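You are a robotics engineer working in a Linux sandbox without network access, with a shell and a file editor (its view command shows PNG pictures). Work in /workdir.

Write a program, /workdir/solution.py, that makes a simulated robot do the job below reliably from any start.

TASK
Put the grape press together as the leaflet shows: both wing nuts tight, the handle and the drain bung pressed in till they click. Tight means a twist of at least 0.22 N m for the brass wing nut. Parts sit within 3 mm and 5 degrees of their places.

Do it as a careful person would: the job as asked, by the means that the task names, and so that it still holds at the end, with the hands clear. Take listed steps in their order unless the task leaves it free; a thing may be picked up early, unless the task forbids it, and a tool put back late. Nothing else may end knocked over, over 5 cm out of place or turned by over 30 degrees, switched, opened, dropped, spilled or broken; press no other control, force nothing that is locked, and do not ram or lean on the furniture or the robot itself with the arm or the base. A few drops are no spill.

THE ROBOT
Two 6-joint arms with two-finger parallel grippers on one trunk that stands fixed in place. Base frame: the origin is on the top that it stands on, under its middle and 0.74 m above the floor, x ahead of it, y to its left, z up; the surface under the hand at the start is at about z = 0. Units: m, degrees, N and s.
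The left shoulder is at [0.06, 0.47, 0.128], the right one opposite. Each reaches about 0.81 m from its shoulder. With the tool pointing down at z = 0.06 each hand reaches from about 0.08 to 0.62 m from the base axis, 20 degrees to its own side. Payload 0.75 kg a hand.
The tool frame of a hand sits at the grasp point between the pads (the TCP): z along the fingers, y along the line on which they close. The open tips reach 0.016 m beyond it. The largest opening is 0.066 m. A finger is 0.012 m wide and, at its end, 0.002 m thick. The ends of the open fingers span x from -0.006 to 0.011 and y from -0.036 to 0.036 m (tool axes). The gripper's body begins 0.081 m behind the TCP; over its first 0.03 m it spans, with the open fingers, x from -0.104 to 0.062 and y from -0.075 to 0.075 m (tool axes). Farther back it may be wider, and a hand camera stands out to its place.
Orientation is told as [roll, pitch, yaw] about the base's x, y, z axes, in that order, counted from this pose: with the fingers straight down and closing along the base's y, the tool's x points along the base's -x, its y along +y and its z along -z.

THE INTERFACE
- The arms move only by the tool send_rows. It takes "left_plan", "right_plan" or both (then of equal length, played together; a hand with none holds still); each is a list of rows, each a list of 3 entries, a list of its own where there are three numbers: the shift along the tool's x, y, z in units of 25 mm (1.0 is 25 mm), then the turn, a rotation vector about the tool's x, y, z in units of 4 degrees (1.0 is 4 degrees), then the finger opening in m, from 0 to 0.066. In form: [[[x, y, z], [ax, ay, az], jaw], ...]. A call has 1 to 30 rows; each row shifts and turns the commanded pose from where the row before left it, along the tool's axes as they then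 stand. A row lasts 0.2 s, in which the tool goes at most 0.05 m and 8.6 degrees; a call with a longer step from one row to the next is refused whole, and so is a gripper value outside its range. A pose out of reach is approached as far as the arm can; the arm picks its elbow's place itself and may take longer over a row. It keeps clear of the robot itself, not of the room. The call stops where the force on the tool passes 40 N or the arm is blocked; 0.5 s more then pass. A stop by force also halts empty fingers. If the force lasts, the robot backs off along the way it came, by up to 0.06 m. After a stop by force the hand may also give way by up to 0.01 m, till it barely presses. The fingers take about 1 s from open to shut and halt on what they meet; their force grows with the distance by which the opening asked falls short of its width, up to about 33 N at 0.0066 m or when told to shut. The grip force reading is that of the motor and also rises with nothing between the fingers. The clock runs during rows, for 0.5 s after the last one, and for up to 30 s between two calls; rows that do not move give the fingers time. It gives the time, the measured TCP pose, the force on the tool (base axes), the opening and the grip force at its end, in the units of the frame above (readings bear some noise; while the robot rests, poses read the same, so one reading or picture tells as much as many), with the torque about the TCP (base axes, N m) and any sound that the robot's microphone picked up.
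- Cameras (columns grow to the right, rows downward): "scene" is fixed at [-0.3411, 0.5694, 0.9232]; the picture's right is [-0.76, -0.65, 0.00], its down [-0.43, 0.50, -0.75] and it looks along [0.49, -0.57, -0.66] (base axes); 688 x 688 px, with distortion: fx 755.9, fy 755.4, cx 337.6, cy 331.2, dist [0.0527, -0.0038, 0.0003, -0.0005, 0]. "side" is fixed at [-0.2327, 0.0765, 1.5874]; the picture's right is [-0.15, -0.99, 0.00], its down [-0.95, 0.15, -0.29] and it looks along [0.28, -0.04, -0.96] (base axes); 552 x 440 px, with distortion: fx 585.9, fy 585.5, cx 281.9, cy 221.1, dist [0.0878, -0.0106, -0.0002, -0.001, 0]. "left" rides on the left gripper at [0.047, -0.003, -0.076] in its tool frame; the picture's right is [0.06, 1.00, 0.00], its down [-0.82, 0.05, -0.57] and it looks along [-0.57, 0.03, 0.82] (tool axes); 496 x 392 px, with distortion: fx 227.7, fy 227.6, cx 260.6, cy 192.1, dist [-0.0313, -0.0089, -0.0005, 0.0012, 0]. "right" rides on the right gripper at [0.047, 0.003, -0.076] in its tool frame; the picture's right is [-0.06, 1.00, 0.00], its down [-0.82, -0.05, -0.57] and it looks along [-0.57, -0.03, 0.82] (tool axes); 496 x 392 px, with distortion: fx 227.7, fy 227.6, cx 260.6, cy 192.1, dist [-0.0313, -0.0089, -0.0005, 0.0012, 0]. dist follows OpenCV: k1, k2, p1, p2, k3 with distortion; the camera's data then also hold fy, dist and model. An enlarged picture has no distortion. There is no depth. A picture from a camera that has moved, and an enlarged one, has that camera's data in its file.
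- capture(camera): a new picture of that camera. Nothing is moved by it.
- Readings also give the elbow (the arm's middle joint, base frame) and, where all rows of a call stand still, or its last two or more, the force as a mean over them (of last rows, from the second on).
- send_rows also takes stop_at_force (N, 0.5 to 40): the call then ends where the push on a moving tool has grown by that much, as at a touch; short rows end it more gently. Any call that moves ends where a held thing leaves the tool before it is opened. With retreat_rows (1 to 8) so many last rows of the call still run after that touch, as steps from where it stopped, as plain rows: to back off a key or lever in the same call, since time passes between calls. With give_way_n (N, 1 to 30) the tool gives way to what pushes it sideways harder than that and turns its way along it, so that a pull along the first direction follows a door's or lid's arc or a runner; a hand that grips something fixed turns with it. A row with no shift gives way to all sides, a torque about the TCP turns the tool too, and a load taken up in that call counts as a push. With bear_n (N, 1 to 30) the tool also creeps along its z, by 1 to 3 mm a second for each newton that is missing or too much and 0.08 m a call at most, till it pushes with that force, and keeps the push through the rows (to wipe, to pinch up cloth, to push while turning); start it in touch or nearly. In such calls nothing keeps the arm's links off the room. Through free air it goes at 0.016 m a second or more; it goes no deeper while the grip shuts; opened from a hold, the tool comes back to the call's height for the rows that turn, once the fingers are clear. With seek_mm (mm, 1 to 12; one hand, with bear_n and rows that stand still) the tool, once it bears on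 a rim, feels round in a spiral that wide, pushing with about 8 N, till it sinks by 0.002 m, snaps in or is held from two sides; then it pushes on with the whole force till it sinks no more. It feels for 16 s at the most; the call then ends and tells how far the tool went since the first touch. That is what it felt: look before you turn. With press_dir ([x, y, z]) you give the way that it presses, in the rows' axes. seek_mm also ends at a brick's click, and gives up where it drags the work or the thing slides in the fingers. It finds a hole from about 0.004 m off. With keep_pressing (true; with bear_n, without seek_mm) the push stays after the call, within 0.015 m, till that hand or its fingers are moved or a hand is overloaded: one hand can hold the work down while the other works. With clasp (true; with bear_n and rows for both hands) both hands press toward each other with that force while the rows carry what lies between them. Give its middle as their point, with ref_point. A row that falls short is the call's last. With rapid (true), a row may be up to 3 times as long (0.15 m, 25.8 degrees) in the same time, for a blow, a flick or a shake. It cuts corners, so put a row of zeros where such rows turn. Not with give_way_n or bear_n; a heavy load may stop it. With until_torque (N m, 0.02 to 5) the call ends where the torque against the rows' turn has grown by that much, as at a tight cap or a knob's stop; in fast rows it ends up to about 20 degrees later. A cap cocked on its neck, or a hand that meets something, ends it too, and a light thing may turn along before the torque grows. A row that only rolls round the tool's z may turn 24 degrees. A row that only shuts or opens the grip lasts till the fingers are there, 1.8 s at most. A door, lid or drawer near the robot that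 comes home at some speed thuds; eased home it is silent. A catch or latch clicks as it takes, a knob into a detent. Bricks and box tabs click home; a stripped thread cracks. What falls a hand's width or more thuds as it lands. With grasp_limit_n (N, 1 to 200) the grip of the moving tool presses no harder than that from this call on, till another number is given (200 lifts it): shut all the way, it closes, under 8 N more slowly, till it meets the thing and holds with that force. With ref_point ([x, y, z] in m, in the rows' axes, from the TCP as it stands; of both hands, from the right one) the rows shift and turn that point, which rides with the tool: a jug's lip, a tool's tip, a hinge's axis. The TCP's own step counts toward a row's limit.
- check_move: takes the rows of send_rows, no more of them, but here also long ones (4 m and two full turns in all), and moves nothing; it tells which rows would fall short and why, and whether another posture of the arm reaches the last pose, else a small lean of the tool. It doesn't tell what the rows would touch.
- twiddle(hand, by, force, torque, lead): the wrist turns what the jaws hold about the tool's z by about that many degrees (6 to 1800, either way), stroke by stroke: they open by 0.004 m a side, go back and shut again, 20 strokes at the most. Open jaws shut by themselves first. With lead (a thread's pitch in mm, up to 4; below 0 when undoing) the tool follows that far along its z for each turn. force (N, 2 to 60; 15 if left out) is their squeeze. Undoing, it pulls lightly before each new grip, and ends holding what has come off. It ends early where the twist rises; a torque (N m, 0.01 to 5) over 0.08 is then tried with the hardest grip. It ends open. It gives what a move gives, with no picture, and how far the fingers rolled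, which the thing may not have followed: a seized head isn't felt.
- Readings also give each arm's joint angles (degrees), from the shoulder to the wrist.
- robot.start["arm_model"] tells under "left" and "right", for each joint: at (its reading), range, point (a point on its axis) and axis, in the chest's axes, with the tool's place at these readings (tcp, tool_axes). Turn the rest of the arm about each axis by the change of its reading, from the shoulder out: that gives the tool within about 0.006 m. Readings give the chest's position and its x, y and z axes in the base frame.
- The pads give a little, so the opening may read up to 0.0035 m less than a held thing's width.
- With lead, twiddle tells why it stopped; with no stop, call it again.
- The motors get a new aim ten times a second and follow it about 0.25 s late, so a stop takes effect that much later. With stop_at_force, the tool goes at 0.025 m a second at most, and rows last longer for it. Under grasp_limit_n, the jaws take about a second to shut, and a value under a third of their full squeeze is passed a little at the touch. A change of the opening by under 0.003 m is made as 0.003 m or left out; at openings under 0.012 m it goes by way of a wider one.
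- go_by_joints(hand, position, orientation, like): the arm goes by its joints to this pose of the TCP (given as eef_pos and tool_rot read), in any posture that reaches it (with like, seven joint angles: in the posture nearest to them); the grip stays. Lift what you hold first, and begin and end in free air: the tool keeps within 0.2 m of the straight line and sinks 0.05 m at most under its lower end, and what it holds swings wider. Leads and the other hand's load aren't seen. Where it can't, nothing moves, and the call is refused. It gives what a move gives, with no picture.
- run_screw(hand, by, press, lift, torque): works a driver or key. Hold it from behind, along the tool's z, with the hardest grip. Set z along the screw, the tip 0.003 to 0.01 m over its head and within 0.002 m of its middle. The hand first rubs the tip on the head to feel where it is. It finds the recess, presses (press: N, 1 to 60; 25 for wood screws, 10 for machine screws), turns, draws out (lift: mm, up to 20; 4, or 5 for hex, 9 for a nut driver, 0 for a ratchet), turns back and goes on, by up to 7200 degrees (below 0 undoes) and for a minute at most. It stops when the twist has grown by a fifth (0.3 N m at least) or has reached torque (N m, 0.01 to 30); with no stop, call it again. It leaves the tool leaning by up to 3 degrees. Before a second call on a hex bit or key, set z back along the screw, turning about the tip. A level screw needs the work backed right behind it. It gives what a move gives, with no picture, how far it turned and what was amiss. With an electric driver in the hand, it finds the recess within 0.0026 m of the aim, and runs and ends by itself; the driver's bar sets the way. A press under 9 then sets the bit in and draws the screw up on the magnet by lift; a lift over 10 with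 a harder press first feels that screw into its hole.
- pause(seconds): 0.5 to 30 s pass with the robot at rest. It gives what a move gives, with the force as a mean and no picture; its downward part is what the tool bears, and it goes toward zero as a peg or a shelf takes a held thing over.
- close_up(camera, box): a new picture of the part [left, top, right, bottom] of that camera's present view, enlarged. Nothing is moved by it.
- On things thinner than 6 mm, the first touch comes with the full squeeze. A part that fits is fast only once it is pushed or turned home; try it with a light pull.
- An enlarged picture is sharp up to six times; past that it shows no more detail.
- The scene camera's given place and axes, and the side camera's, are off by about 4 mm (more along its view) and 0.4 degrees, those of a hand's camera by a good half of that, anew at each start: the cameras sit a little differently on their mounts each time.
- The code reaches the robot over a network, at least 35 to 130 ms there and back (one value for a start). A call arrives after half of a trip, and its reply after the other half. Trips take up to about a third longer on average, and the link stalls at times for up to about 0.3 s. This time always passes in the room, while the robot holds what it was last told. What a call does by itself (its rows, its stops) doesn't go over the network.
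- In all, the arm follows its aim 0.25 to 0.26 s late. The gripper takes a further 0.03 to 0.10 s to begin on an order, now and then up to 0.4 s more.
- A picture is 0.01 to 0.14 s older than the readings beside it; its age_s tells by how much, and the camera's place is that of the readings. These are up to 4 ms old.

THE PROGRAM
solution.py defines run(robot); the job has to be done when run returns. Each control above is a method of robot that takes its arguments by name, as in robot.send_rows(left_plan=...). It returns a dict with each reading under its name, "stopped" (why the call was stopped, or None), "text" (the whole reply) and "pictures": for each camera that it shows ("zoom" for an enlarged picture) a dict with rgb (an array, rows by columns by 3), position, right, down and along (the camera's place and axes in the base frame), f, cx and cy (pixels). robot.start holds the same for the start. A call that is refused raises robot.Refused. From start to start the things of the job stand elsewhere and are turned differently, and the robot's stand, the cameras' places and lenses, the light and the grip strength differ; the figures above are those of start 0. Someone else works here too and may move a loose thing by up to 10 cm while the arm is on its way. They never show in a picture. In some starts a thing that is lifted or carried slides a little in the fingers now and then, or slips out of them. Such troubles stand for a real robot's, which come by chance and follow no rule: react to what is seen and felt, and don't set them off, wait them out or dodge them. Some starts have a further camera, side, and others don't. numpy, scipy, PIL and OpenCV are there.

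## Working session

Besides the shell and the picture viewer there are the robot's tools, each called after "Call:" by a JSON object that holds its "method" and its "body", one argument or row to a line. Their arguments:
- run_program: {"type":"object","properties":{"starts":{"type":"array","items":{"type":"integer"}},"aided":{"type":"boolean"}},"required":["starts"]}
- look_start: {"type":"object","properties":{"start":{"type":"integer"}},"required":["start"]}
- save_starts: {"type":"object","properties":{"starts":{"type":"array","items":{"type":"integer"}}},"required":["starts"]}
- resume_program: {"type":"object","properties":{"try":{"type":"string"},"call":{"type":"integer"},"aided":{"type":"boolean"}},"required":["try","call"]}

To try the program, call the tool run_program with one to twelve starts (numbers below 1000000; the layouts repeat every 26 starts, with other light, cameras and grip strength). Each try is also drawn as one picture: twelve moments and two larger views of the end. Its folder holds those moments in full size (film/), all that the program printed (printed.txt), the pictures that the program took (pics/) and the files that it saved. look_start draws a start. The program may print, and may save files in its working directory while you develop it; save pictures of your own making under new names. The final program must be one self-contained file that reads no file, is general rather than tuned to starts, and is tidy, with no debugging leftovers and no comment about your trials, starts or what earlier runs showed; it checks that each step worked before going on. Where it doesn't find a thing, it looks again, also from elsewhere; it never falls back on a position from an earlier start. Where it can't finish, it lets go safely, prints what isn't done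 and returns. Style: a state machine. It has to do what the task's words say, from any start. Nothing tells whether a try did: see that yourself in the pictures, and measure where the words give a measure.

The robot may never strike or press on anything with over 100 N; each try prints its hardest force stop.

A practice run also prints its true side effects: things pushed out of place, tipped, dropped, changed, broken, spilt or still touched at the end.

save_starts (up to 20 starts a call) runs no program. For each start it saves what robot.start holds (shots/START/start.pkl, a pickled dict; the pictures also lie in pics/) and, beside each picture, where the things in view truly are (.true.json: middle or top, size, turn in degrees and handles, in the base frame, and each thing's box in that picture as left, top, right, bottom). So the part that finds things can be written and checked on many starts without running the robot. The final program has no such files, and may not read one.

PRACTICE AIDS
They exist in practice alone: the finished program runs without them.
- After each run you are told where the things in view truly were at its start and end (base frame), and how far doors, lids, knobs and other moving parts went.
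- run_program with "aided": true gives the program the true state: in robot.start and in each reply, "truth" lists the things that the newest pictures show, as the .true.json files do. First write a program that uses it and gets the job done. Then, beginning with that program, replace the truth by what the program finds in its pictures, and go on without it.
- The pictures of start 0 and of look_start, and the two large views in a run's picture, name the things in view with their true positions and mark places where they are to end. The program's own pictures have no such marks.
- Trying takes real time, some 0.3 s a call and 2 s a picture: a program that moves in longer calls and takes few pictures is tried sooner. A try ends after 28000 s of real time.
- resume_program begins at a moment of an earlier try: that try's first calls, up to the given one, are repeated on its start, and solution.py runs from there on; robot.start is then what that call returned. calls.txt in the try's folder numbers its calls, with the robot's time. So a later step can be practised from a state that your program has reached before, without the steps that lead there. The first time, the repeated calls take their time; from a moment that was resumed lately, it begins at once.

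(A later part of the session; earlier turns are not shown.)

```bash
cd /workdir; sed -n 2190,2300p solution.py; sed -n 2415,2460p solution.py;  sed -n 2525,2786p solution.py
```

```text
    def step(self):
        try:
            self.state = getattr(self, self.state)()
        except (Setback, Stopped, ValueError, self.robot.Refused) as trouble:
            print(f"Setback in {self.state}: {trouble}"[:70])
            self.setbacks += 1
            self.state = "recover" if self.setbacks < PATIENCE + 6 else "done" if self.state == "stop" else "stop"

    def open_seats(self):
        return [seat for seat in SEATS if seat not in self.finished]

    @property
    def part(self):
        """The part that is at the present seat."""
        return next((thing for thing in self.things if thing.seat is self.seat), None)

    def seated_pose(self, part):
        """The pose that a part has when it is home, turned as near as may be to the one it has."""
        T = self.base.T @ part.seat.T
        if part.kind is NUT or not part.kind.turns:
            return T @ flat_pose(0, 0, yaw_of(inverse(T) @ part.T))
        return min(part.kind.alike(T), key=lambda T: norm(offset(T, part.T)[3:]))

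    def look(self):
        self.rise()
        self.go_high(self.arms[1], self.home(self.arms[1]))
        self.survey(SURVEY_SPOTS)
        for arm in self.arms:
            arm.white = np.median([picture.white for picture in self.pictures if picture.arm is arm], 0)
        self.find_base()
        for arm in self.arms:
            self.calibrate(arm)
            self.go_high(arm, self.home(arm))
        self.find_things()
        return "choose"

    def choose(self):
        seats = self.open_seats()
        if self.alignings:
            return "align"
        if not seats or self.setbacks > PATIENCE:
            return "stop"
        if self.lost:
            return "search"
        self.seat, self.plan = seats[0], None
        if self.part:
            return "reach_nut" if self.seat.kind is NUT else "press"
        if not self.loose(self.seat.kind):
            raise Setback(f"no {self.seat.kind.name} was found")
        for seat in seats:
            for thing in self.loose(seat.kind) if seat.kind is not self.seat.kind else ():
                if self.crowds(thing) if seat is BEAM_SEAT else self.will_be_shut_in(thing):
                    self.plan, _ = self.relay(thing, self.leaves(seat, self.solids(thing)), self.spots, 8)
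                    if self.plan:
                        return "take"
        self.plan, leaves = self.share_out([seat for seat in seats if seat.kind is self.seat.kind])
        thing, cost = self.plan.thing, self.plan.cost
        least = cheapest(leaves).cost + cheapest(self.takes(thing)).cost
        for tight in (False, True):
            if cost > max(6, least + (9 if tight else 2)):
                first, both = self.relay(thing, leaves, self.tight_spots if tight else self.spots)
                if first and both + 2 < cost:
                    self.plan, cost = first, both
        if self.plan.cost >= NEVER:
            self.plan = self.pick_up(thing, self.takes(thing))
        if self.plan.cost >= NEVER:
            self.lose(thing, thing.centre)
            raise Setback(f"no way to take the {thing.kind.name}")
        return "take"

    def take(self):
        plan = self.plan
        arm, thing, grip = plan.arm, plan.thing, plan.grip
        thing.failures.update({(arm, grip): 1.0, arm: 0.5})
        balls = carried_balls(thing.kind, inverse(grip.T), grip.width)
        if any_path(arm, plan.take.lifted, plan.leave.lifted, balls, self.solids(thing)) is None:
            self.attempts[self.seat, arm, grip] += 2 * (plan.rest is None)
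            raise Setback(f"no free path for the {thing.kind.name}")
        self.mishaps = 0
        self.grasp(arm, thing, grip, plan.take)
        self.attempts[self.seat, arm, grip] += plan.rest is None
        return self.errand()

    def errand(self):
        """The state that deals with the part in the hand."""
        return "set_aside" if self.plan.leave.T is None or self.mishaps > 2 else "insert" if self.plan.rest is None else "put_down"

    def has_slid(self):
        """Looks at the held part, and tells whether it sits too far off for the plan to hold good."""
        self.see_hold(self.arm)
        slip = offset(self.plan.grip.T, inverse(self.hold))
        return norm(slip[:3]) > 8 * MM or norm(slip[3:]) > 10 * DEG

    def put_down(self):
        arm, stop = self.plan.arm, self.plan.leave
        for arrived in (False, True):
            with contextlib.suppress(Setback):
                if self.has_slid():
                    return "set_aside"
            if not arrived:
                self.go(arm, self.posture_for(arm, raised(stop.T, LIFT), stop.lifted))
        self.bring(arm, raised(stop.T, 5 * MM), 0.3)
        self.bring(arm, raised(stop.T, -4 * MM), 0.12, learn=False)
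        self.let_go(arm, self.plan.grip.opening)
        self.plan.thing.T = self.plan.rest
        self.plan.thing.failures.clear()
        self.setbacks += 1
        return "choose"

    def insert(self):
        arm, stop, seat = self.plan.arm, self.plan.leave, self.seat

    def lean_on(self, arm, force):
        """Lets the hand bear down from where it is, till its next move."""
        arm.push = -UP * force, PINCH * MM
        arm.follow([arm.q, arm.q], learn=False)
        arm.push = None

    def release(self):
        part = self.held
        self.let_go(self.arm, self.plan.grip.release)
        part.seat = self.seat
        if not self.seat.clicks:
            part.T = self.seated_pose(part)
        return "check"

    def refit_in_seat(self, arm, part):
        """Fits a part that may have come to rest anywhere on the way down to its seat."""
        self.refit(arm, part, 1.5, 1.5, 2, self.seat.way_down(self.seated_pose(part)), 0.48 if part.kind is BEAM else 0.4)

    def check(self):
        """Looks whether the part is home, and has it pressed down if it stands too high."""
        arm, part = self.arm, self.part
        self.refit_in_seat(arm, part)
        home, points = self.seated_pose(part), part.kind.balls[:, :3]
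        high = (place(part.T, points) - place(home, points))[:, 2].max()
        on_a_stud = self.seat is BEAM_SEAT and high > self.seat.gates[0] - 6 * MM
        if self.pressings < (1 if on_a_stud else 4) and (high > 2.8 * MM or self.seat.clicks and not arm.clicked):
            return "press"
        if high > 2.8 * MM and not arm.clicked:
            part.seat = None
            raise Setback(f"the {self.seat.name} stands too high")
        part.T = home
        return self.finish()

    def finish(self):
        self.finished.append(self.seat)
        self.setbacks = 0
        self.alignings = ALIGNINGS * (self.seat in (TOP_SEAT, FOLLOWER_SEAT, BUNG_SEAT))
        return "choose"

    def align(self):
        """Looks from high above whether the top hoop, which has play on the staves, is over the middle of the base."""
        self.alignings -= 1
        before, self.lean = self.lean, self.see_lean(*self.view_from_above())
        if norm(self.lean) < 1.8 * MM or not self.alignings:
            self.alignings = 0

    def press(self):
        """Presses the part down with the shut fingertips, or with a grip on it."""
        part = self.part
        arm, grip, stop = self.way_to_press(part)
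        if stop.cost >= NEVER:
            part.seat = None if self.setbacks > 1 else part.seat
            raise Setback(f"no way to press the {part.kind.name}")
        self.attempts[self.seat, arm, grip] += 0.3
        arm.clicked, before = self.arm.clicked, part.T
        self.move(arm, stop.lifted, grip.opening)
        self.open_to_look(arm)
        self.refit_in_seat(arm, part)
        if abs(part.T[2, 3] - before[2, 3]) > 8 * MM:
            return "check"
        arm.set_jaw(grip.opening)
        home = stop.T @ grip.T
        tool = shifted(home, place(part.T @ inverse(self.seated_pose(part)) @ home, grip.pinch) - place(home, grip.pinch))
        self.line(arm, raised(tool, 5 * MM))
        arm.settle(raised(tool, 0 if grip.width else 4 * MM), grip.pinch[None])
        arm.set_jaw(0)
        self.pressings += 1
        with contextlib.suppress(Stopped):
            if self.seat.clicks:
                self.press_to_click(arm, tool, grip.pinch)
            else:
                self.push_down(arm, tool, grip.pinch, (tool - home)[2, 3] + 4 * MM)
        arm.push = None
        if grip.width:
            arm.follow([arm.q, arm.q], learn=False, relax=False)
            arm.set_jaw(grip.opening)
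        self.line(arm, raised(tool, LIFT), learn=False)
        self.open_to_look(arm)
        return "check"

    def push_down(self, arm, tool, tip, depth):
        """Lowers the tool step by step for as long as the part under it gives way, swaying it where it catches."""
        for down in np.linspace(0, depth, 2 + int(depth / 0.01))[1:]:
            aim = raised(tool, -down)
            self.line(arm, aim, 0.15, learn=False)
            if (arm.tool - aim)[2, 3] > 9 * MM:
                arm.push = -UP * 4, tip
                arm.sway_to(raised(aim, (arm.tool - aim)[2, 3] - 2 * MM), tip, 4.5 * MM)
                arm.push = None
                if (arm.tool - aim)[2, 3] > 9 * MM:
                    break

    def press_to_click(self, arm, tool, tip):
        self.line(arm, raised(tool, -1 * MM), 0.12, learn=False)
        q = arm.solve(tool, arm.q)
        for force in (range(6, 34, 3), (9, 18, 27, 36), (10, 25, 44))[min(self.pressings - 1, 2)]:
            arm.push = -UP * force, tip
            arm.track(np.array([q, q]), learn=False, relax=False, sinking=True)
            if arm.clicked:
                break

    # wing nuts

    def start_thread(self):
        """Gives the nut on its stud a first half turn, unless the hand leans too much for that, and lets it go."""
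        arm, nut = self.arm, self.held
        upright = arm.tool[2, 2] < -math.cos(7 * DEG)
        self.lean_on(arm, 2)
        axis, before = place(arm.tool, self.hold[:3, 3]), arm.q[5]
        if upright:
            arm.roll(STROKE, 10 * DEG)
        self.let_go(arm, OPEN, 0 if upright else NUT_BACK_OFF)
        nut.seat, nut.T = self.seat, flat_pose(*axis[:2], yaw_of(nut.T), axis[2])
        if not upright:
            return "reach_nut"
        arm.roll(before - arm.q[5], 20 * DEG)
        return "screw"

    def over_nut(self, arm, nut):
        """The posture in which a stroke begins: upright, or leaning a little where the arm is stretched."""
        T = flat_pose(*nut.T[:2, 3], yaw_of(nut.T), nut.T[2, 3])
        pinch, outward = place(T, Z * 13 * MM), unit((T[:3, 3] - arm.shoulder) * (1, 1, 0))
        for lean in range(5):
            leaning = pose(pinch, turn(np.cross(outward, UP) * lean * DEG)) @ pose(-pinch)
            found = [q for alike in NUT.alike(T) for q in arm.postures(leaning @ alike @ NUT.grips[0].T) if q[4] > 0]
            if found and (found[0][2] > 50 * DEG or lean == 4):
                return min(found, key=lambda q: q[5])
        raise Setback("the wing nut is out of reach")

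    def reach_nut(self):
        nut = self.part
        arm = min(self.arms, key=lambda arm: abs(norm(nut.T[:2, 3] - arm.shoulder[:2]) - 0.4))
        q = self.over_nut(arm, nut)
        self.move(arm, arm.solve(arm.forward(q) @ pose(-Z * NUT_BACK_OFF * 1.5), q), OPEN)
        return "screw"

    def screw(self):
        arm, nut = self.arm, self.part
        friction, heights = [], []
        for _ in range(24):
            known = nut.T
            self.refit(arm, nut, 1.5, 1.0)
            if heights and norm((nut.T - known)[:2, 3]) > 4 * MM:
                nut.T = pose(known[:3, 3], nut.T[:3, :3])
                raise Setback("the hand has been pushed off the wing nut")
            heights.append(nut.T[2, 3] - self.seated_pose(nut)[2, 3])
            if len(heights) > 9 and min(heights[-2:]) > max(heights[-10:-6]) - 1 * MM:
                break
            q = self.over_nut(arm, nut)
            arm.follow([arm.q, q], 0.6)
            loose = heights[-1] > self.seat.slide - 2.5 * MM
            arm.settle(arm.forward(q), tolerance=1.0 * MM, tries=6 if loose else 2, height=0.3)
            arm.set_jaw(0)
            if arm.width < 0.034:
                raise Setback("the fingers missed the wings")
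            if heights[-1] > self.seat.slide - 1.2 * MM:
                self.lean_on(arm, 2)
            before = arm.q[5]
            stopped = arm.roll(min(STROKE, JOINT_MAX[5] - arm.reading[5]), 10 * DEG, until_torque=0.15)
            twist = self.tighten(arm) - np.median(friction or [0.1]) if stopped else 0.0
            friction += [] if stopped else [arm.twist]
            nut.T = spun(nut.T, nut.T[:3, 3], before - arm.q[5])
            arm.set_jaw(OPEN)
            if twist > TIGHT + 0.04:
                self.refit(arm, nut, 1.5, 1.0)
                if nut.T[2, 3] - self.seated_pose(nut)[2, 3] < 2.5 * MM:
                    nut.T = self.seated_pose(nut)
                    self.line(arm, arm.tool @ pose(-Z * NUT_BACK_OFF), 0.4)
                    return self.finish()
            arm.roll(before - arm.q[5], 20 * DEG)
        raise Setback(f"the {self.seat.name} does not get tight")

    def tighten(self, arm):
        """Turns on in small steps while the twist grows, and tells the most that it came to."""
        twists = [-1.0]
        for _ in range(9):
            arm.roll(2 * DEG, 1 * DEG)
            twists.append(arm.twist)
            if twists[-1] > 2 * TIGHT or TIGHT < twists[-1] < max(twists[:-1]) + 0.01:
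                break
        return max(twists)

    # setbacks

    def recover(self):
        """Gets the hand clear, and goes on with what it holds or sets that aside."""
        arm = self.arm
        arm.push = None
        if not self.things:
            return "look"
        if self.held:
            arm.set_jaw(0)
            if arm.width < 2 * MM or arm.dropped:
                self.lose(self.held, arm.tool[:3, 3])
        if not self.held:
            if arm.jaw < arm.width - 1.5 * MM:
                arm.set_jaw(arm.width + 8 * MM)
            self.back_off(arm, -arm.tool[:3, 2])
            return "choose"
        self.mishaps += 1
        T, seat = arm.tool @ self.hold, self.base.T @ self.seat.T
        depth = seat[2, 3] + self.seat.slide + self.seat.lift - T[2, 3]
        if norm((T - seat)[:2, 3]) < 15 * MM and depth > 0:
            self.bring(arm, raised(T, depth), 0.25, learn=False)
        else:
            self.back_off(arm, UP)
        return self.errand()

    def set_aside(self):
        """Finds the held part a free place on the bench; where the hand is in the way, it is let go from just above."""
        arm, thing, options = self.arm, self.held, []
        kind, grip, solids = thing.kind, self.plan.grip.at(inverse(self.hold)), self.solids(thing)
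        handy = arm.shoulder[:2] + (0.28, -0.1 * arm.side) + np.random.uniform(-0.05, 0.05, 2)
        for rise, (rank, (rest, tip)) in itertools.product(np.array([0, 6, 14, 26]) * MM, enumerate(kind.set_downs)):
            if not clears_bench(kind, grip, raised(rest @ tip, rise)):
                continue
            spots = sorted(self.spots(thing, (rest, tip), 0.025), key=lambda spot: norm(spot[0][:2, 3] - handy))
            surcharge = rank + 3 * (rest is not kind.rests[0]) + rise / 0.003
            for index, (T, _) in enumerate(spots[:200]):
                stop = best_stop(arm, grip, kind.alike(raised(T @ tip, rise)), LIFT, solids, grip.opening, surcharge)
                options.append(Transfer(arm, thing, grip, Stop(0, lifted=arm.q), stop, T))
                if cheapest(options).leave.cost < 1.5 + index / 20:
                    break
            if options and cheapest(options).leave.cost < 6:
                break
        if not options or cheapest(options).cost >= NEVER:
            raise Setback(f"no place for the {kind.name}")
        self.plan, self.mishaps = cheapest(options), 0
        return "put_down"

    def search(self):
        """Looks for a lost thing around where it was last seen, then all over the bench."""
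        thing, near = self.lost[0]
        for arm in self.arms:
            self.move(arm, self.home(arm), OPEN)
        rounds, guesses, self.pictures = [(SURVEY_SPOTS, BENCH)], [], []
        if near is not None:
            rounds.insert(0, ([near[:2] + 0.09 * d[:2] for d in around(4)], (near[:2] - 0.2, near[:2] + 0.2)))
            guesses = [thing.T] + self.seat.way_down(self.base.T @ self.seat.T) * (thing.kind is self.seat.kind)
        for targets, area in rounds:
            self.survey(np.add(targets, np.random.uniform(-0.03, 0.03, np.shape(targets))))
            poses = self.likely_poses(thing.kind, area) + guesses
            while poses:
                apart = [norm((place(T, thing.kind.centre) - place(poses[0], thing.kind.centre))[:2]) for T in poses]
                if self.confirm(thing, [T for T, distance in zip(poses, apart) if distance < 0.015]):
                    return "choose"
                poses = [T for T, distance in zip(poses, apart) if distance >= 0.015]
            guesses = []
        self.setbacks += 3
        raise Setback(f"the {thing.kind.name} is not to be found")

    def likely_poses(self, kind, area):
        """Where the present pictures seem to show a stray part: on an area of the bench, or on top of the press."""
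        views, middle, poses = [self.view(picture) for picture in self.pictures], self.base.T[:2, 3], []
        ledges = [z * MM for other, z in LEDGES if any(thing.seat for thing in self.all(other))]
        for level, bounds in [(0.0, area)] + [(z, (middle - 0.12, middle + 0.12)) for z in ledges]:
            survey = Survey(views, bounds)
            for other in self.things:
                if not level or other.kind is kind or not (other.seat or other is self.base):
                    survey.explain(other.kind.mesh, other.T)
            found = survey.find(kind, [raised(rest, level) for rest in kind.all_rests])
            poses += [T for score, T in found if score > (0.4 if level else 0.2)]
        return poses

    def confirm(self, thing, poses):
        """Looks closely whether a lost thing lies in one of some poses at one place, or askew there, and notes it if so."""
        guess, fit = Thing(thing.kind, poses[0]), Fit(poses[0])
        arm = self.arm = self.arms[int(guess.centre[1] < 0)]
        if self.hover(arm, guess.centre):
            flipped = [spun(T, place(T, thing.kind.centre), math.pi) for T in poses[1:] if abs(T[2, 2]) < 0.7]
            fit = self.sight(arm, guess, 6, 1.5, 1.2, poses[1:] + flipped, enough=1)
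            if fit.share < 0.5:
                askew = self.sight(arm, guess, 6, 7, 8 if thing.kind.radius > 0.04 else 2, poses[1:] + flipped, enough=1)
                fit = askew if askew.share > fit.share + 0.07 else fit
        self.go_high(arm, self.home(arm))
        if fit.share < 0.4 or fit.count < 100:
            return False
        low = place(fit.T, thing.kind.mesh.corners)[:, 2].min()
        guess.T = raised(fit.T, -low * (low < 4 * MM))
        if self.seat and thing.kind is self.seat.kind and fit.T[2, 2] > 0.9:
            guess.seat = self.seat if norm((guess.centre - place(self.base.T, self.seat.T[:3, 3]))[:2]) < 6 * MM else None
        self.things.append(guess)
        self.lost.pop(0)
        return True

    def stop(self):
        """Sets down what a hand may still hold, and takes both hands clear."""
        if self.held:
            arm = self.arm
            path = arm.straight(arm.q, raised(arm.tool, -place(arm.tool @ self.hold, self.held.kind.balls[:, :3])[:, 2].min()))
            with contextlib.suppress(Stopped):
                arm.follow(path or [arm.q, arm.q], 0.15, stop_at_force=20)
            self.let_go(arm, OPEN)
        for arm in self.arms[::-1] if self.arm is self.arms[1] else self.arms:
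            self.arm = arm
            self.go(arm, self.home(arm), OPEN)
        return "done"


def run(robot):
    job = Job(robot)
    while job.state != "done":
        job.step()
    for seat in job.open_seats():
        print("Not done:", seat.name)
    if norm(job.lean) > 3 * MM:
        print("Not done: centring the top hoop")
```

```bash
cd /workdir; cat src/i_plan.py; sed -n 480,495p solution.py
```

```text
# ---------------------------------------------------------------- planning a transfer

BACK_OFF, NUT_BACK_OFF, LIFT, STROKE = 0.04, 0.014, 0.028, 180 * DEG
NEVER = 1e3


class Stop:
    """A place to take or leave a thing: its pose, and the postures backed off from it, at it, and with it lifted."""

    def __init__(self, cost=NEVER, T=None, back=None, at=None, lifted=None):
        self.cost, self.T, self.back, self.at, self.lifted = cost, T, back, at, lifted


def near(solids, point, reach=0.4):
    return [s for s in solids if np.all(s.low < point + reach) and np.all(s.high > point - reach)]


def reachable_stops(arm, grip, poses, lift, back_off, roll):
    for T in poses:
        tool = T @ grip.T
        for at in arm.postures(tool) if tool[2, 2] < 0.1 else ():
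            back = arm.posture_near(tool @ pose(-Z * back_off), at)
            lifted = arm.posture_near(raised(tool, lift), at, 60 * DEG)
            if back is not None and lifted is not None and at[5] + roll < JOINT_MAX[5]:
                cost = max(arm.strain(back), arm.strain(at, grip.mass), arm.strain(lifted, grip.mass))
                if cost < 5:
                    yield Stop(cost, T, back, at, lifted)


def best_stop(arm, grip, poses, lift, solids, opening, surcharge=0.0, back_off=BACK_OFF, roll=0.0):
    """The easiest stop for a thing at one of the poses among the solids, with some roll of the wrist to spare."""
    best, open_hand, shut_hand = Stop(), hand_balls(opening), hand_balls(grip.width)
    for stop in sorted(reachable_stops(arm, grip, poses, lift, back_off, roll), key=lambda stop: stop.cost):
        if stop.cost >= best.cost:
            break
        tool = stop.T @ grip.T
        sweep = [arm_balls(arm, q, open_hand) for q in np.linspace(stop.at, stop.back, 4)]
        sweep += [arm_balls(arm, arm.solve(raised(tool, s * lift), stop.at + s * (stop.lifted - stop.at)), shut_hand)
                  for s in np.linspace(0, 1, 2 + int(lift / 0.02))[1:]]
        room = min(gaps(sweep, near(solids, tool[:3, 3]), 0.01, floor=-0.005).min(), gaps(sweep[:1], []).min() * 3)
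        guarded = gaps([balls_at(arm.forward(q - arm.offsets), OPEN_HAND) for q in (stop.at, stop.back)], GUARDED, floor=-1).min()
        stop.cost += (max(0.0, 0.009 - room) / 0.004) ** 2 + (max(0.0, 0.004 - guarded) / 0.003) ** 2
        if room > 1.5 * MM and stop.cost < best.cost:
            best = stop
    best.cost += surcharge
    return best


class Transfer:
    """One arm's way to bring a thing from where it is to its seat, or to the pose `rest` on the bench."""

    def __init__(self, arm, thing, grip, take, leave, rest=None):
        self.arm, self.thing, self.grip, self.take, self.leave = arm, thing, grip, take, leave
        self.cost, self.rest = grip.cost + take.cost + leave.cost, rest
        if self.cost < NEVER:
            self.cost += 0.05 * travel_time(arm, take.lifted, leave.lifted) + 0.8 * (min(take.lifted[4], leave.lifted[4]) < 0)


def resting_poses(kind, set_down, xs, ys, yaw_step):
    rest, tip = set_down
    yaws = np.arange(0, 360 if min(rest[2, 2], tip[2, 2]) < 0.99 else 180 if kind.turns else 1, yaw_step) * DEG
    return [flat_pose(x, y, yaw) @ rest for x, y, yaw in itertools.product(xs, ys, yaws)]


def clears_bench(kind, grip, T):
    """Whether the hand stays above the bench with a thing at the pose T."""
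    return gaps([balls_at(alike @ grip.T, hand_balls(grip.opening)) for alike in kind.alike(T)], [], floor=-0.0035).max() > 0


def cheapest(options):
    return min(options, key=lambda option: option.cost)


class Planner(Cell):
    """Chooses the arm, the grip and the postures for a transfer."""

    def __init__(self, robot):
        super().__init__(robot)
        self.attempts = Counter()

    def ways(self, kind):
        return [(arm, grip) for arm in self.arms for grip in kind.grips]

    def parts_to_come(self, kind):
        """The solids of the parts that will be in the press by the time that a kind of part is wanted."""
        filled = [thing.seat for thing in self.things]
        seats = itertools.takewhile(lambda seat: seat.kind is not kind, SEATS)
        return [solid.moved(self.base.T @ seat.T) for seat in seats if seat not in filled for solid in seat.kind.solids]

    def takes(self, thing, T=None, solids=None, wanted=None):
        """For each arm and grip, the stop that takes a thing; `wanted` tells which of them are worth working out."""
        poses = thing.kind.alike(thing.T if T is None else T)
        solids = self.solids(thing) if solids is None else solids
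        return [best_stop(arm, grip, poses, LIFT, solids, grip.opening, thing.failures[arm, grip] + thing.failures[arm])
                if worth else Stop() for (arm, grip), worth in zip(self.ways(thing.kind), wanted or itertools.repeat(True))]

    def among_best(self, kind, stops, count=8):
        """For each arm and grip, whether its stop is one of the easiest."""
        costs = [stop.cost + grip.cost for stop, (_, grip) in zip(stops, self.ways(kind))]
        return [cost < NEVER and cost <= min(min(costs) + 5, sorted(costs)[count - 1]) for cost in costs]

    def leave(self, arm, grip, seat, solids):
        """The stop that leaves a part at its seat."""
        T, surcharge = raised(self.base.T @ seat.T, seat.slide), self.attempts[seat, arm, grip]
        if seat.kind is not NUT:
            return best_stop(arm, grip, seat.kind.alike(T), seat.lift, solids, grip.release, surcharge)
        poses = [T @ flat_pose(0, 0, yaw * DEG) for yaw in range(0, 360, 15)]
        roll = STROKE + 12 * DEG if grip.T[2, 2] < -math.cos(7 * DEG) else 0.0
        stop = best_stop(arm, grip, poses, seat.lift, solids, grip.release, 0.0, NUT_BACK_OFF, roll)
        stop.cost = 2.5 * stop.cost + surcharge
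        return stop

    def leaves(self, seat, solids):
        return [self.leave(arm, grip, seat, solids) if grip.fits else Stop() for arm, grip in self.ways(seat.kind)]

    def transfer(self, thing, takes, leaves):
        return cheapest(Transfer(arm, thing, grip, take, leave)
                        for (arm, grip), take, leave in zip(self.ways(thing.kind), takes, leaves))

    def pick_up(self, thing, stops):
        """The easiest of some stops, as a transfer that leads nowhere yet."""
        return self.transfer(thing, stops, [Stop(0, lifted=stop.lifted) for stop in stops])

    def room_at(self, kind, poses, solids, rises):
        balls = kind.balls[::max(1, len(kind.balls) // 60)]
        return np.min([gaps([balls_at(raised(T, z), balls) for T in poses], solids, 0.05, -1) for z in rises], 0)

    def spots(self, thing, set_down, least=0.02):
        """Resting poses for a part on free places of the bench, with the room around each."""
        kind = thing.kind
        found = resting_poses(kind, set_down, np.arange(0.1, 0.54, 0.03), np.arange(-0.54, 0.55, 0.03), 45)
        room = self.room_at(kind, found, self.solids(thing) + [tube(125, 0, 200).moved(self.base.T)], (-0.035, 0, 0.035))
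        return [(T, gap) for T, gap in zip(found, room) if gap > least]

    def tight_spots(self, thing, set_down):
        """Resting poses between the two arms at which a part just fits in."""
        kind = thing.kind
        found = resting_poses(kind, set_down, np.arange(0.08, 0.42, 0.015), np.arange(-0.12, 0.13, 0.015), 22.5)
        room = self.room_at(kind, found, self.solids(thing) + self.parts_to_come(kind), (0, 0.035))
        return [(T, gap / 2) for T, gap in zip(found, room) if gap > 0.01]

    def relay(self, thing, leaves, spots, worst=NEVER):
        """A transfer to one of the places that `spots` gives, from which one of the stops `leaves` is within reach.

        The way on from there counts no more than `worst`.  A fallen part that cannot be stood up from where it is
        goes to a place from which it can.
        """
        kind, best, least_cost = thing.kind, None, NEVER
        ways = self.ways(kind)
        righting = np.zeros(len(ways), bool)
        for rest, tip in kind.set_downs:
            able = [clears_bench(kind, grip, rest @ tip) for _, grip in ways]
            takes = self.takes(thing, wanted=able)
            if rest is kind.rests[0]:
                righting |= able
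            else:
                leaves = [Stop(0, lifted=self.home(arm)) if good else Stop() for (arm, _), good in zip(ways, righting & able)]
            if cheapest(takes).cost < NEVER:
                break
        else:
            return None, NEVER
        ends = [self.pick_up(thing, stops) for stops in (takes, leaves)]
        solids, wanted = self.solids(thing) + self.parts_to_come(kind), [self.among_best(kind, stops) for stops in (takes, leaves)]

        def guess(spot):
            reach = [norm(spot[0][:2, 3] - end.arm.shoulder[:2]) for end in ends if end.cost < NEVER]
            return max(0.48, *reach) + max(0.0, 0.27 - min(reach)) - 2 * spot[1] + 0.05 * norm(spot[0][:2, 3] - thing.T[:2, 3])
        for index, (T, room) in enumerate(sorted(spots(thing, (rest, tip)), key=guess)[:250]):
            first = self.transfer(thing, takes, self.takes(thing, T @ tip, solids, wanted[0]))
            first.rest, cost = T, first.cost + (0.05 - room) / 0.02
            if cost < least_cost:
                cost += min(worst, self.transfer(thing, self.takes(thing, T, solids, wanted[1]), leaves).cost)
            if cost < least_cost:
                best, least_cost = first, cost
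            if least_cost < ends[0].cost + min(worst, ends[1].cost) + 1.5 + index / 12:
                break
        return best, least_cost

    def crowds(self, beam):
        """Whether the loose beam reaches over or close to the press or another part."""
        others = [s for thing in self.things if thing is not beam and thing.kind.grips for s in thing.solids()]
        shadow = [balls_at(raised(beam.T, z), BEAM.balls) for z in (-0.04, 0)]
        return gaps(shadow, others + self.base.solids(), floor=-1).min() < 0.02

    def will_be_shut_in(self, thing):
        """Whether a loose part lies so close to the press that it will be hard to take once the press has grown."""
        coming = self.parts_to_come(thing.kind)
        if thing.checked is thing.T or not coming or norm(thing.T[:2, 3] - self.base.T[:2, 3]) > 0.2 + thing.kind.radius:
            return False
        fixed = self.solids(*[other for other in self.things if other.kind.grips and not other.seat])
        now, later = (cheapest(self.takes(thing, solids=solids)).cost for solids in (fixed, fixed + coming))
        if later < max(2.5, now + 1):
            thing.checked = thing.T
        return thing.checked is not thing.T

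    def share_out(self, seats):
        """The transfer for the first of some like seats that leaves easy parts for the others, and that seat's stops."""
        things, leaves = self.loose(seats[0].kind), []
        fitting = [grip.fits for _, grip in self.ways(seats[0].kind)]
        solids = self.solids(*things[:len(things) == 1])
        for seat in seats:
            leaves.append(self.leaves(seat, solids))
            solids = solids + [solid.moved(self.base.T @ seat.T) for solid in seat.kind.solids]
        options = [[self.transfer(thing, takes, stops) for stops in leaves]
                   for thing, takes in ((thing, self.takes(thing, wanted=fitting)) for thing in things)]
        rows, columns = linear_sum_assignment([[min(option.cost, 12) for option in row] for row in options])
        LOG('share', [(options[r][k].arm.hand[0], STAVE.grips.index(options[r][k].grip) if seats[0].kind is STAVE else 0, round(min(options[r][k].cost, 99), 1)) for k, r in sorted(zip(columns, rows))])  #D
        return options[rows[np.argmin(columns)]][0], leaves[0]


def carried_balls(kind, hold, width):
    return np.vstack([hand_balls(width), balls_at(hold, kind.balls)])
        pieces += [block(20, 44, 3, 48, OAK).moved((x, 0, 0))] + [block(20, 8, 45, 54, OAK).moved((x, y, 0)) for y in (18, -18)]
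    return Kind("cradle", pieces, [box(164, 52, 0, 6), box(20, 44, 0, 54, (66, 0)), box(20, 44, 0, 54, (-66, 0))], 2, centre_z=20)


def leaflet_kind():
    slope = pose(R=rot_y(28 * DEG))
    return Kind("leaflet", [block(2, 421, 0, 292, PAPER).moved(R=slope[:3, :3])],
                [box(40, 431, 0, 297, (15, 0)).moved(slope), box(160, 431, 0, 30, (80, 0))], 1, centre_z=100)


BASE, STAVE, RACK, FULL_RACK, HOOP, TOP = base_kind(), stave_kind(), rack_kind(False), rack_kind(True), hoop_kind(), top_kind()
FOLLOWER, BEAM, NUT, HANDLE, BUNG, CRADLE = follower_kind(), beam_kind(), nut_kind(), handle_kind(), bung_kind(), cradle_kind()
LEAFLET = leaflet_kind()
BLOCK = Kind("block", [block(40, 40, 0, 20, OAK), hole(circle(5.3, 20, 16), OAK)], [box(40, 40, 0, 20)], 4, centre_z=10)
```

```bash
cd /workdir; cat src/f_space.py; grep -n "def go\b" -A28 src/h_cell.py; grep -n "def back_off" -A16 src/*.py; ls tmp/*.py | head -80; ls runs/061_start354 runs/061_start354/pics | tail -12
```

```text
# ---------------------------------------------------------------- clearance and paths

def gaps(balls, solids, far=0.03, floor=0.0):
    """For each set of balls (x, y, z, radius), its least distance from the solids and the bench top."""
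    balls = np.asarray(balls)
    least = np.minimum((balls[..., 2] - balls[..., 3]).min(1) - floor, far)
    if not solids:
        return least
    low = balls[..., 2] - balls[..., 3] < max(s.high[2] for s in solids) + far
    owner, balls = np.nonzero(low)[0], balls[low]
    if not len(balls):
        return least
    centres, radii = balls[:, :3], balls[:, 3]
    lows, highs = centres - radii[:, None] - far, centres + radii[:, None] + far
    all_low, all_high = lows.min(0), highs.max(0)
    for solid in solids:
        if np.all(solid.low < all_high) and np.all(solid.high > all_low):
            near = np.flatnonzero(np.all((lows < solid.high) & (highs > solid.low), axis=1))
            if len(near):
                np.minimum.at(least, owner[near], solid.distance(centres[near]) - radii[near])
    return least


def finger_balls():
    sections = np.array(FINGER_SECTIONS, float)[::-1]
    balls = []
    for z in np.r_[np.arange(16, -25, -3.0), np.arange(-27, -82, -6.0)]:
        x0, x1, y0, y1 = (np.interp(z, sections[:, 0], sections[:, k]) for k in range(1, 5))
        xs = np.linspace(x0, x1, 2 + int((x1 - x0) / 11))
        balls += [(x, y, z, (16 - z) / 40) for x in xs for y in (y0, y1)]
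        balls += [(x, (y0 + y1) / 2, z, (16 - z) / 40) for x in (x0, x1) if y1 - y0 > 10]
    return np.array(balls) * MM


FINGER_BALLS = finger_balls()
BODY_BALLS = np.array([(x, y, -92, 14) for x in (-7, 10) for y in np.linspace(-65, 65, 9)]
                      + [(-82, y, z, 25) for y in (-6, 6) for z in (-112, -122)]
                      + [(-50, 0, -126, 18), (48, 0, -87, 16), (30, 0, -95, 14), (0, -25, -112, 20), (0, 25, -112, 20)]
                      + [(0, 0, z, 36) for z in (-128, -152, -176, -200)]) * MM


def hand_balls(width):
    finger = FINGER_BALLS + (0, width / 2, 0, 0)
    return np.vstack([finger, finger * (1, -1, 1, 1), BODY_BALLS])


OPEN_HAND = hand_balls(OPEN)


def balls_at(T, balls):
    return np.column_stack([place(T, balls[:, :3]), balls[:, 3]])


def arm_balls(arm, q, balls):
    """The balls that ride with the tool, and those of the forearm."""
    T, points, _ = arm.chain(q)
    forearm = np.column_stack([np.linspace(points[2], points[3], 9)[:-1], np.full(8, 0.036)])
    return np.vstack([balls_at(T, balls), forearm])


def path_gaps(arm, path, balls, solids, far=0.03):
    return gaps([arm_balls(arm, q, balls) for q in path], solids, far)


def arched(arm, start, goal, height):
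    """The joint line between two postures, with the wrist lifted by a height between its ends."""
    reach = norm(arm.forward(start)[:3, 3] - arm.forward(goal)[:3, 3]) + 2 * height
    count = max(3, math.ceil(max(reach / 0.018, np.abs(goal - start).max() / (5 * DEG))))
    path = []
    for s in np.linspace(0, 1, count + 1):
        lift = height * min(1.0, 6 * s * (1 - s)) if height else 0.0
        eased = s if not height else s * s * (3 - 2 * s)
        q = start + eased * (goal - start)
        if lift:
            d = arm.chain(q)[1][3] - arm.shoulder + UP * lift
            length = min(norm(d), max(0.54 - 0.13 * arm.mass, norm(d - UP * lift)))
            upper, kink = norm(UPPER_ARM), math.atan2(UPPER_ARM[0], UPPER_ARM[2])
            bend = math.acos((length ** 2 - upper ** 2 - FOREARM ** 2) / (2 * upper * FOREARM))
            lean = (math.acos(min(1.0, d[2] / length)) - kink
                    - math.atan2(FOREARM * math.sin(bend), upper + FOREARM * math.cos(bend)))
            pitch = q[4] + (q[1] + q[2] - lean - bend - kink) * math.cos(q[3])
            pitch = np.clip(pitch, min(q[4], JOINT_MIN[4] + 10 * DEG), max(q[4], JOINT_MAX[4] - 10 * DEG))
            q = np.array([q[0], lean, bend + kink, q[3], pitch, q[5]])
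        path.append(q)
    return path


def keeps_clear(arm, path, balls, solids, margin):
    """Whether a path keeps a margin from the solids; near its ends, as much as they allow."""
    found = path_gaps(arm, path, balls, solids, margin)
    tips = np.array([arm.forward(q)[:3, 3] for q in path])
    way = np.r_[0, np.cumsum(np.maximum(np.linalg.norm(np.diff(tips, axis=0), axis=1),
                                        0.1 * np.abs(np.diff(path, axis=0)).max(1)))]
    near_ends = np.minimum(found[0] + 0.15 * np.maximum(way - 0.03, 0), found[-1] + 0.15 * np.maximum(way[-1] - way - 0.03, 0))
    return bool(np.all(found >= np.minimum(margin, 0.8 * near_ends - 0.0005)))


def ways_out(arm, q, balls, solids):
    """Straight strokes that lead from a posture into freer air, the most promising first."""
    T, here = arm.forward(q), path_gaps(arm, [q], balls, solids)[0]
    shifts = [UP * z for z in (0.05, 0.09, 0.12)]
    shifts += [d * r + UP * z for d in around(24) for r, z in ((0.045, 0.005), (0.09, 0.02))]
    found = []
    for shift in shifts:
        path = arm.straight(q, shifted(T, shift), 0.006)
        if path is not None and arm.strain(path[-1], arm.mass) < max(3.0, arm.strain(q, arm.mass)):
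            room = path_gaps(arm, path, balls, solids)
            if room.min() > min(0.75 * here - 0.0005, 0.008):
                found.append((room[-1] + room.min() - 0.05 * norm(shift[:2]) - 0.004 * arm.strain(path[-1], arm.mass), path))
    return [path for _, path in sorted(found, key=lambda pair: -pair[0])]


LEVERS = np.array([0.45, 0.45, 0.35, 0.2, 0.25, 0.1])     # how far each joint moves the hand, in m per radian


def winding_path(arm, start, goal, balls, solids, margin=0.01):
    """A joint path between two trees of clear postures that grow from its ends, or None."""
    ends, random = np.array([start, goal]), np.random.default_rng(0)
    room = path_gaps(arm, ends, balls, solids, margin)
    most_strain = max(2.5, *(arm.strain(q, arm.mass) for q in ends)) + (6 if start[4] * goal[4] < 0 else 0.5)

    def clear_stretch(a, b):
        path = np.linspace(a, b, 2 + int(norm((b - a) * LEVERS) / 0.008))
        way = np.linalg.norm((path[:, None] - ends) * LEVERS, axis=2)
        least = np.minimum(margin, (0.8 * room - 0.0005 + 0.1 * np.maximum(way - 0.03, 0)).min(1))
        good = (path_gaps(arm, path, balls, solids, margin) >= least) & [arm.strain(q, arm.mass) < most_strain for q in path]
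        return path[:max(1, np.argmin(np.r_[good, False]))]

    def grow(tree, target, longest):
        """Extends a tree, which is a list of branches from its root, toward a posture."""
        branch = min(tree, key=lambda branch: norm((branch[-1] - target) * LEVERS))
        step = (target - branch[-1]) * min(1.0, longest / max(1e-9, norm((target - branch[-1]) * LEVERS)))
        stretch = clear_stretch(branch[-1], branch[-1] + step)
        if len(stretch) > 1:
            branch = branch + list(stretch[1:])
            tree.append(branch)
        return branch
    trees = [[start]], [[goal]]
    for index in range(1200):
        own, other = trees[index % 2], trees[1 - index % 2]
        target = own[random.integers(len(own))][-1] + random.normal(size=6) * random.uniform(0.01, 0.07) / LEVERS
        first = grow(own, target, 0.12)
        second = grow(other, first[-1], 9.0)
        if np.allclose(first[-1], second[-1]):
            path = (first + second[-2::-1])[::1 - 2 * (index % 2)]
            for _ in range(80):
                i, j = np.sort(random.integers(len(path), size=2))
                stretch = clear_stretch(path[i], path[j])
                if j > i + 1 and np.allclose(stretch[-1], path[j]):
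                    path[i:j + 1] = stretch
            return path
    return None


def free_path(arm, start, goal, balls, solids, margin=0.02):
    """A joint path that keeps clear of the solids, or None."""
    def bridge(out, into):
        for height in (0, 0.03, 0.06, 0.1, 0.15, 0.2):
            middle = arched(arm, out[-1], into[-1], height)
            if keeps_clear(arm, middle, balls, solids, margin):
                return out[:-1] + middle + into[-2::-1]
        return None
    path = bridge([start], [goal])
    if path is None:
        outs, intos = ([[q]] + ways_out(arm, q, balls, solids)[:4] for q in (start, goal))
        pairs = sorted(itertools.product(range(len(outs)), range(len(intos))), key=sum)[1:]
        path = next(filter(None, (bridge(outs[i], intos[j]) for i, j in pairs)), None)
    return path


def any_path(*task):
    return free_path(*task) or winding_path(*task)
src/j_hands.py:68:    def back_off(self, arm, direction):
src/j_hands.py-69-        """Draws the hand back in a straight line, as far as it has room and reach for."""
src/j_hands.py-70-        for length in (0.04, 0.02, 0.008):
src/j_hands.py-71-            path = arm.straight(arm.q, shifted(arm.tool, direction * length), 0.005)
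src/j_hands.py-72-            if path is not None:
src/j_hands.py-73-                room = path_gaps(arm, path, self.balls(arm), self.solids(self.held))
src/j_hands.py-74-                if room[-1] > min(room[0], 5 * MM) - 1 * MM:
src/j_hands.py-75-                    return arm.follow(path, 0.3, learn=False)
src/j_hands.py-76-
src/j_hands.py-77-    # looking closely
src/j_hands.py-78-
src/j_hands.py-79-    def close_photo(self, arm, points, margin):
src/j_hands.py-80-        """An enlarged picture around some points."""
src/j_hands.py-81-        local = place(inverse(arm.camera(arm.reading)), points)
src/j_hands.py-82-        uv, size = arm.lens.pixels(local), arm.lens.size
src/j_hands.py-83-        pad = margin * arm.lens.f[0] / max(0.05, local[:, 2].mean())
src/j_hands.py-84-        low, high = np.clip(uv.min(0) - pad, 0, size), np.clip(uv.max(0) + pad, 0, size)
tmp/an1.py
tmp/an2.py
tmp/b1.py
tmp/bm1.py
tmp/bm2.py
tmp/bm3.py
tmp/c1.py
tmp/c5.py
tmp/c6.py
tmp/d1.py
tmp/d2.py
tmp/e.py
tmp/e1.py
tmp/e2.py
tmp/e3.py
tmp/e4.py
tmp/e5.py
tmp/e6.py
tmp/e7.py
tmp/e8.py
tmp/endv.py
tmp/f1.py
tmp/f2.py
tmp/f3.py
tmp/f315.py
tmp/f4.py
tmp/f5.py
tmp/f6.py
tmp/f7.py
tmp/final_a.py
tmp/final_b.py
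tmp/g1.py
tmp/g2.py
tmp/g3.py
tmp/g4.py
tmp/g5.py
tmp/h1.py
tmp/h1p.py
tmp/h2.py
tmp/h3.py
tmp/h4.py
tmp/h7.py
tmp/h8.py
tmp/l1.py
tmp/lint.py
tmp/mk.py
tmp/n5.py
tmp/o1.py
tmp/p1.py
tmp/p2.py
tmp/p3.py
tmp/p4.py
tmp/p5.py
tmp/pm.py
tmp/s1.py
tmp/s2.py
tmp/s3.py
tmp/shares.py
tmp/st1.py
tmp/st10.py
tmp/st2.py
tmp/st3.py
tmp/st4.py
tmp/st5.py
tmp/st6.py
tmp/st7.py
tmp/st8.py
tmp/st9.py
tmp/t1.py
tmp/t10.py
tmp/t2.py
tmp/t3.py
tmp/t4.py
tmp/t5.py
tmp/t6.py
tmp/t7.py
tmp/t8.py
tmp/t9.py
tmp/top1.py
tmp/top2.py
461_left.json
461_left.png
463_left.json
463_left.png
465_left.json
465_left.png
468_scene.json
468_scene.png
469_side.json
469_side.png
471_zoom.json
471_zoom.png
```

```bash
cd /workdir; grep -n "def grasp" -A50 src/j_hands.py; sed -n '/^class Cell/,/def survey/p' src/h_cell.py | head -120; grep -n "class Thing" -A30 src/*.py | cut -d- -f3- | head -40; cat x_all.py | head -40
```

```text
182:    def grasp(self, arm, thing, grip, stop):
183-        self.move(arm, stop.back, grip.opening)
184-        self.refit(arm, thing, others=[flat_pose(*thing.centre[:2], yaw_of(thing.T) + angle) @ rest
185-                                       for rest in thing.kind.rests for angle in (0, math.pi) if thing.kind is HANDLE])
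186-        thing.T = min(thing.kind.alike(thing.T), key=lambda T: norm(offset(T, stop.T)[3:]))
187-        if not thing.kind.turns:
188-            thing.T = thing.T @ flat_pose(0, 0, yaw_of(inverse(thing.T) @ stop.T))
189-        if norm(offset(thing.T, stop.T)[3:]) > 20 * DEG:
190-            raise Setback(f"the {thing.kind.name} lies another way")
191-        tool = thing.T @ grip.T
192-        arm.settle(tool @ pose(-Z * BACK_OFF), tolerance=1.5 * MM, tries=1)
193-        self.line(arm, tool)
194-        LOG('at', f6(offset(tool, arm.tool)), 'q', arm.q / DEG)  #D
195-        if arm.settle(tool, tolerance=0.8 * MM, height=0.7) > 3 * MM:
196-            raise Setback(f"the hand does not get to the {thing.kind.name}")
197-        before = arm.tool
198-        arm.set_jaw(0)
199-        LOG('shut', f6(offset(tool, arm.tool)), arm.width * 1e3, arm.reply[arm.hand + '_finger_force'])  #D
200-        if not grip.widths[0] < arm.width < grip.widths[1]:
201-            raise Setback(f"the fingers missed the {thing.kind.name}")
202-        hold = inverse(before) @ thing.T
203-        pinched = place(grip.T, PINCH * MM)
204-        hold[1, 3] -= place(hold, pinched)[1]
205-        self.held, self.hold, self.holder, arm.dropped = thing, hold, arm, False
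206-        arm.load = thing.kind.mass, place(hold, thing.kind.centre)
207-        self.line(arm, raised(arm.tool, LIFT))
208-
209-    def posture_for(self, arm, T, q):
210-        """The posture near q that puts the held thing at the pose T."""
211-        found = arm.posture_near(T @ inverse(self.hold), q)
212-        if found is None:
213-            raise Setback("out of reach")
214-        return found
215-
216-    def bring(self, arm, T, speed, **options):
217-        """Moves the held thing straight to the pose T, and tells how far above that it has stayed."""
218-        self.line(arm, T @ inverse(self.hold), speed, **options)
219-        return self.height_over(arm, T)
220-
221-    def height_over(self, arm, T):
222-        """How far the held thing's highest point is above where the pose T puts it."""
223-        points = self.held.kind.balls[:, :3]
224-        return (place(arm.tool @ self.hold, points) - place(T, points))[:, 2].max()
225-
226-    def let_go(self, arm, opening, back_off=BACK_OFF):
227-        self.held.T = arm.tool @ self.hold
228-        self.held = self.holder = arm.load = None
229-        arm.follow([arm.q, arm.q], learn=False, relax=False)
230-        arm.set_jaw(opening)
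231-        path = arm.straight(arm.q, arm.tool @ pose(-Z * back_off), 0.005)
232-        if path is None:
class Cell:
    """Both arms, their cameras, and what they have seen of the bench."""

    def __init__(self, robot):
        self.robot = robot
        self.arms = [Arm(robot, hand) for hand in HANDS]
        self.fixed_cameras = [name for name in robot.start["pictures"] if name not in HANDS]
        self.calibration, self.pictures, self.things, self.lost = None, [], [], []

    def home(self, arm):
        return np.array([-8 * arm.side, -22, 88, 0, 105, -8 * arm.side]) * DEG

    def view(self, picture, blockers=()):
        arm = picture.arm
        if arm is None:
            return View(picture, picture.camera, blockers)
        tool = arm.forward(picture.reading + arm.offsets)
        return View(picture, tool @ arm.mount, arm.fingers(tool, picture.width) + list(blockers))

    def fixed_photo(self, name):
        return Picture(self.robot.capture(camera=name)["pictures"][name])

    def go_high(self, arm, q):
        path = free_path(arm, arm.q, q, OPEN_HAND, self.solids() + UNSEEN)
        if path is not None:
            arm.follow(path)
        return path is not None

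    def high_viewpoints(self, arm, target, distances, **options):
        found = viewpoints(arm, target, distances, **options)
        return [q for q in found if path_gaps(arm, [q], OPEN_HAND, self.solids() + UNSEEN, 0.04)[0] > 0.03]

    def rise(self):
        for arm in self.arms:
            for top in (0.29, 0.26, 0.23):
                path = arm.straight(arm.q, raised(arm.tool, max(0.005, top - arm.tool[2, 3])))
                if path is not None:
                    arm.follow(path, learn=False)
                    break
            arm.read_mount()

    def hover(self, arm, target):
        """Takes the hand high above a point, so that its camera looks down on it; tells whether it got there."""
        def cost(q):
            ray = unit(target - arm.camera(q - arm.offsets)[:3, 3])
            return travel_time(arm, arm.q, q) + 6 * (1 + ray[2])
        return any(self.go_high(arm, q) for q in sorted(self.high_viewpoints(arm, target, (0.36, 0.42), aside=-22 * DEG), key=cost))

    def survey(self, targets):
src/c_parts.py:269:class Thing:
    """One thing on the bench, in a hand or in the press."""

    def __init__(self, kind, T):
        self.kind, self.T, self.seat, self.checked = kind, T, None, None
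        self.failures, self.missed = Counter(), 0

    @property
    def centre(self):
        return place(self.T, self.kind.centre)

    def solids(self, T=None):
        return [solid.moved(self.T if T is None else T) for solid in self.kind.solids]

def run(robot): drive(robot)
```

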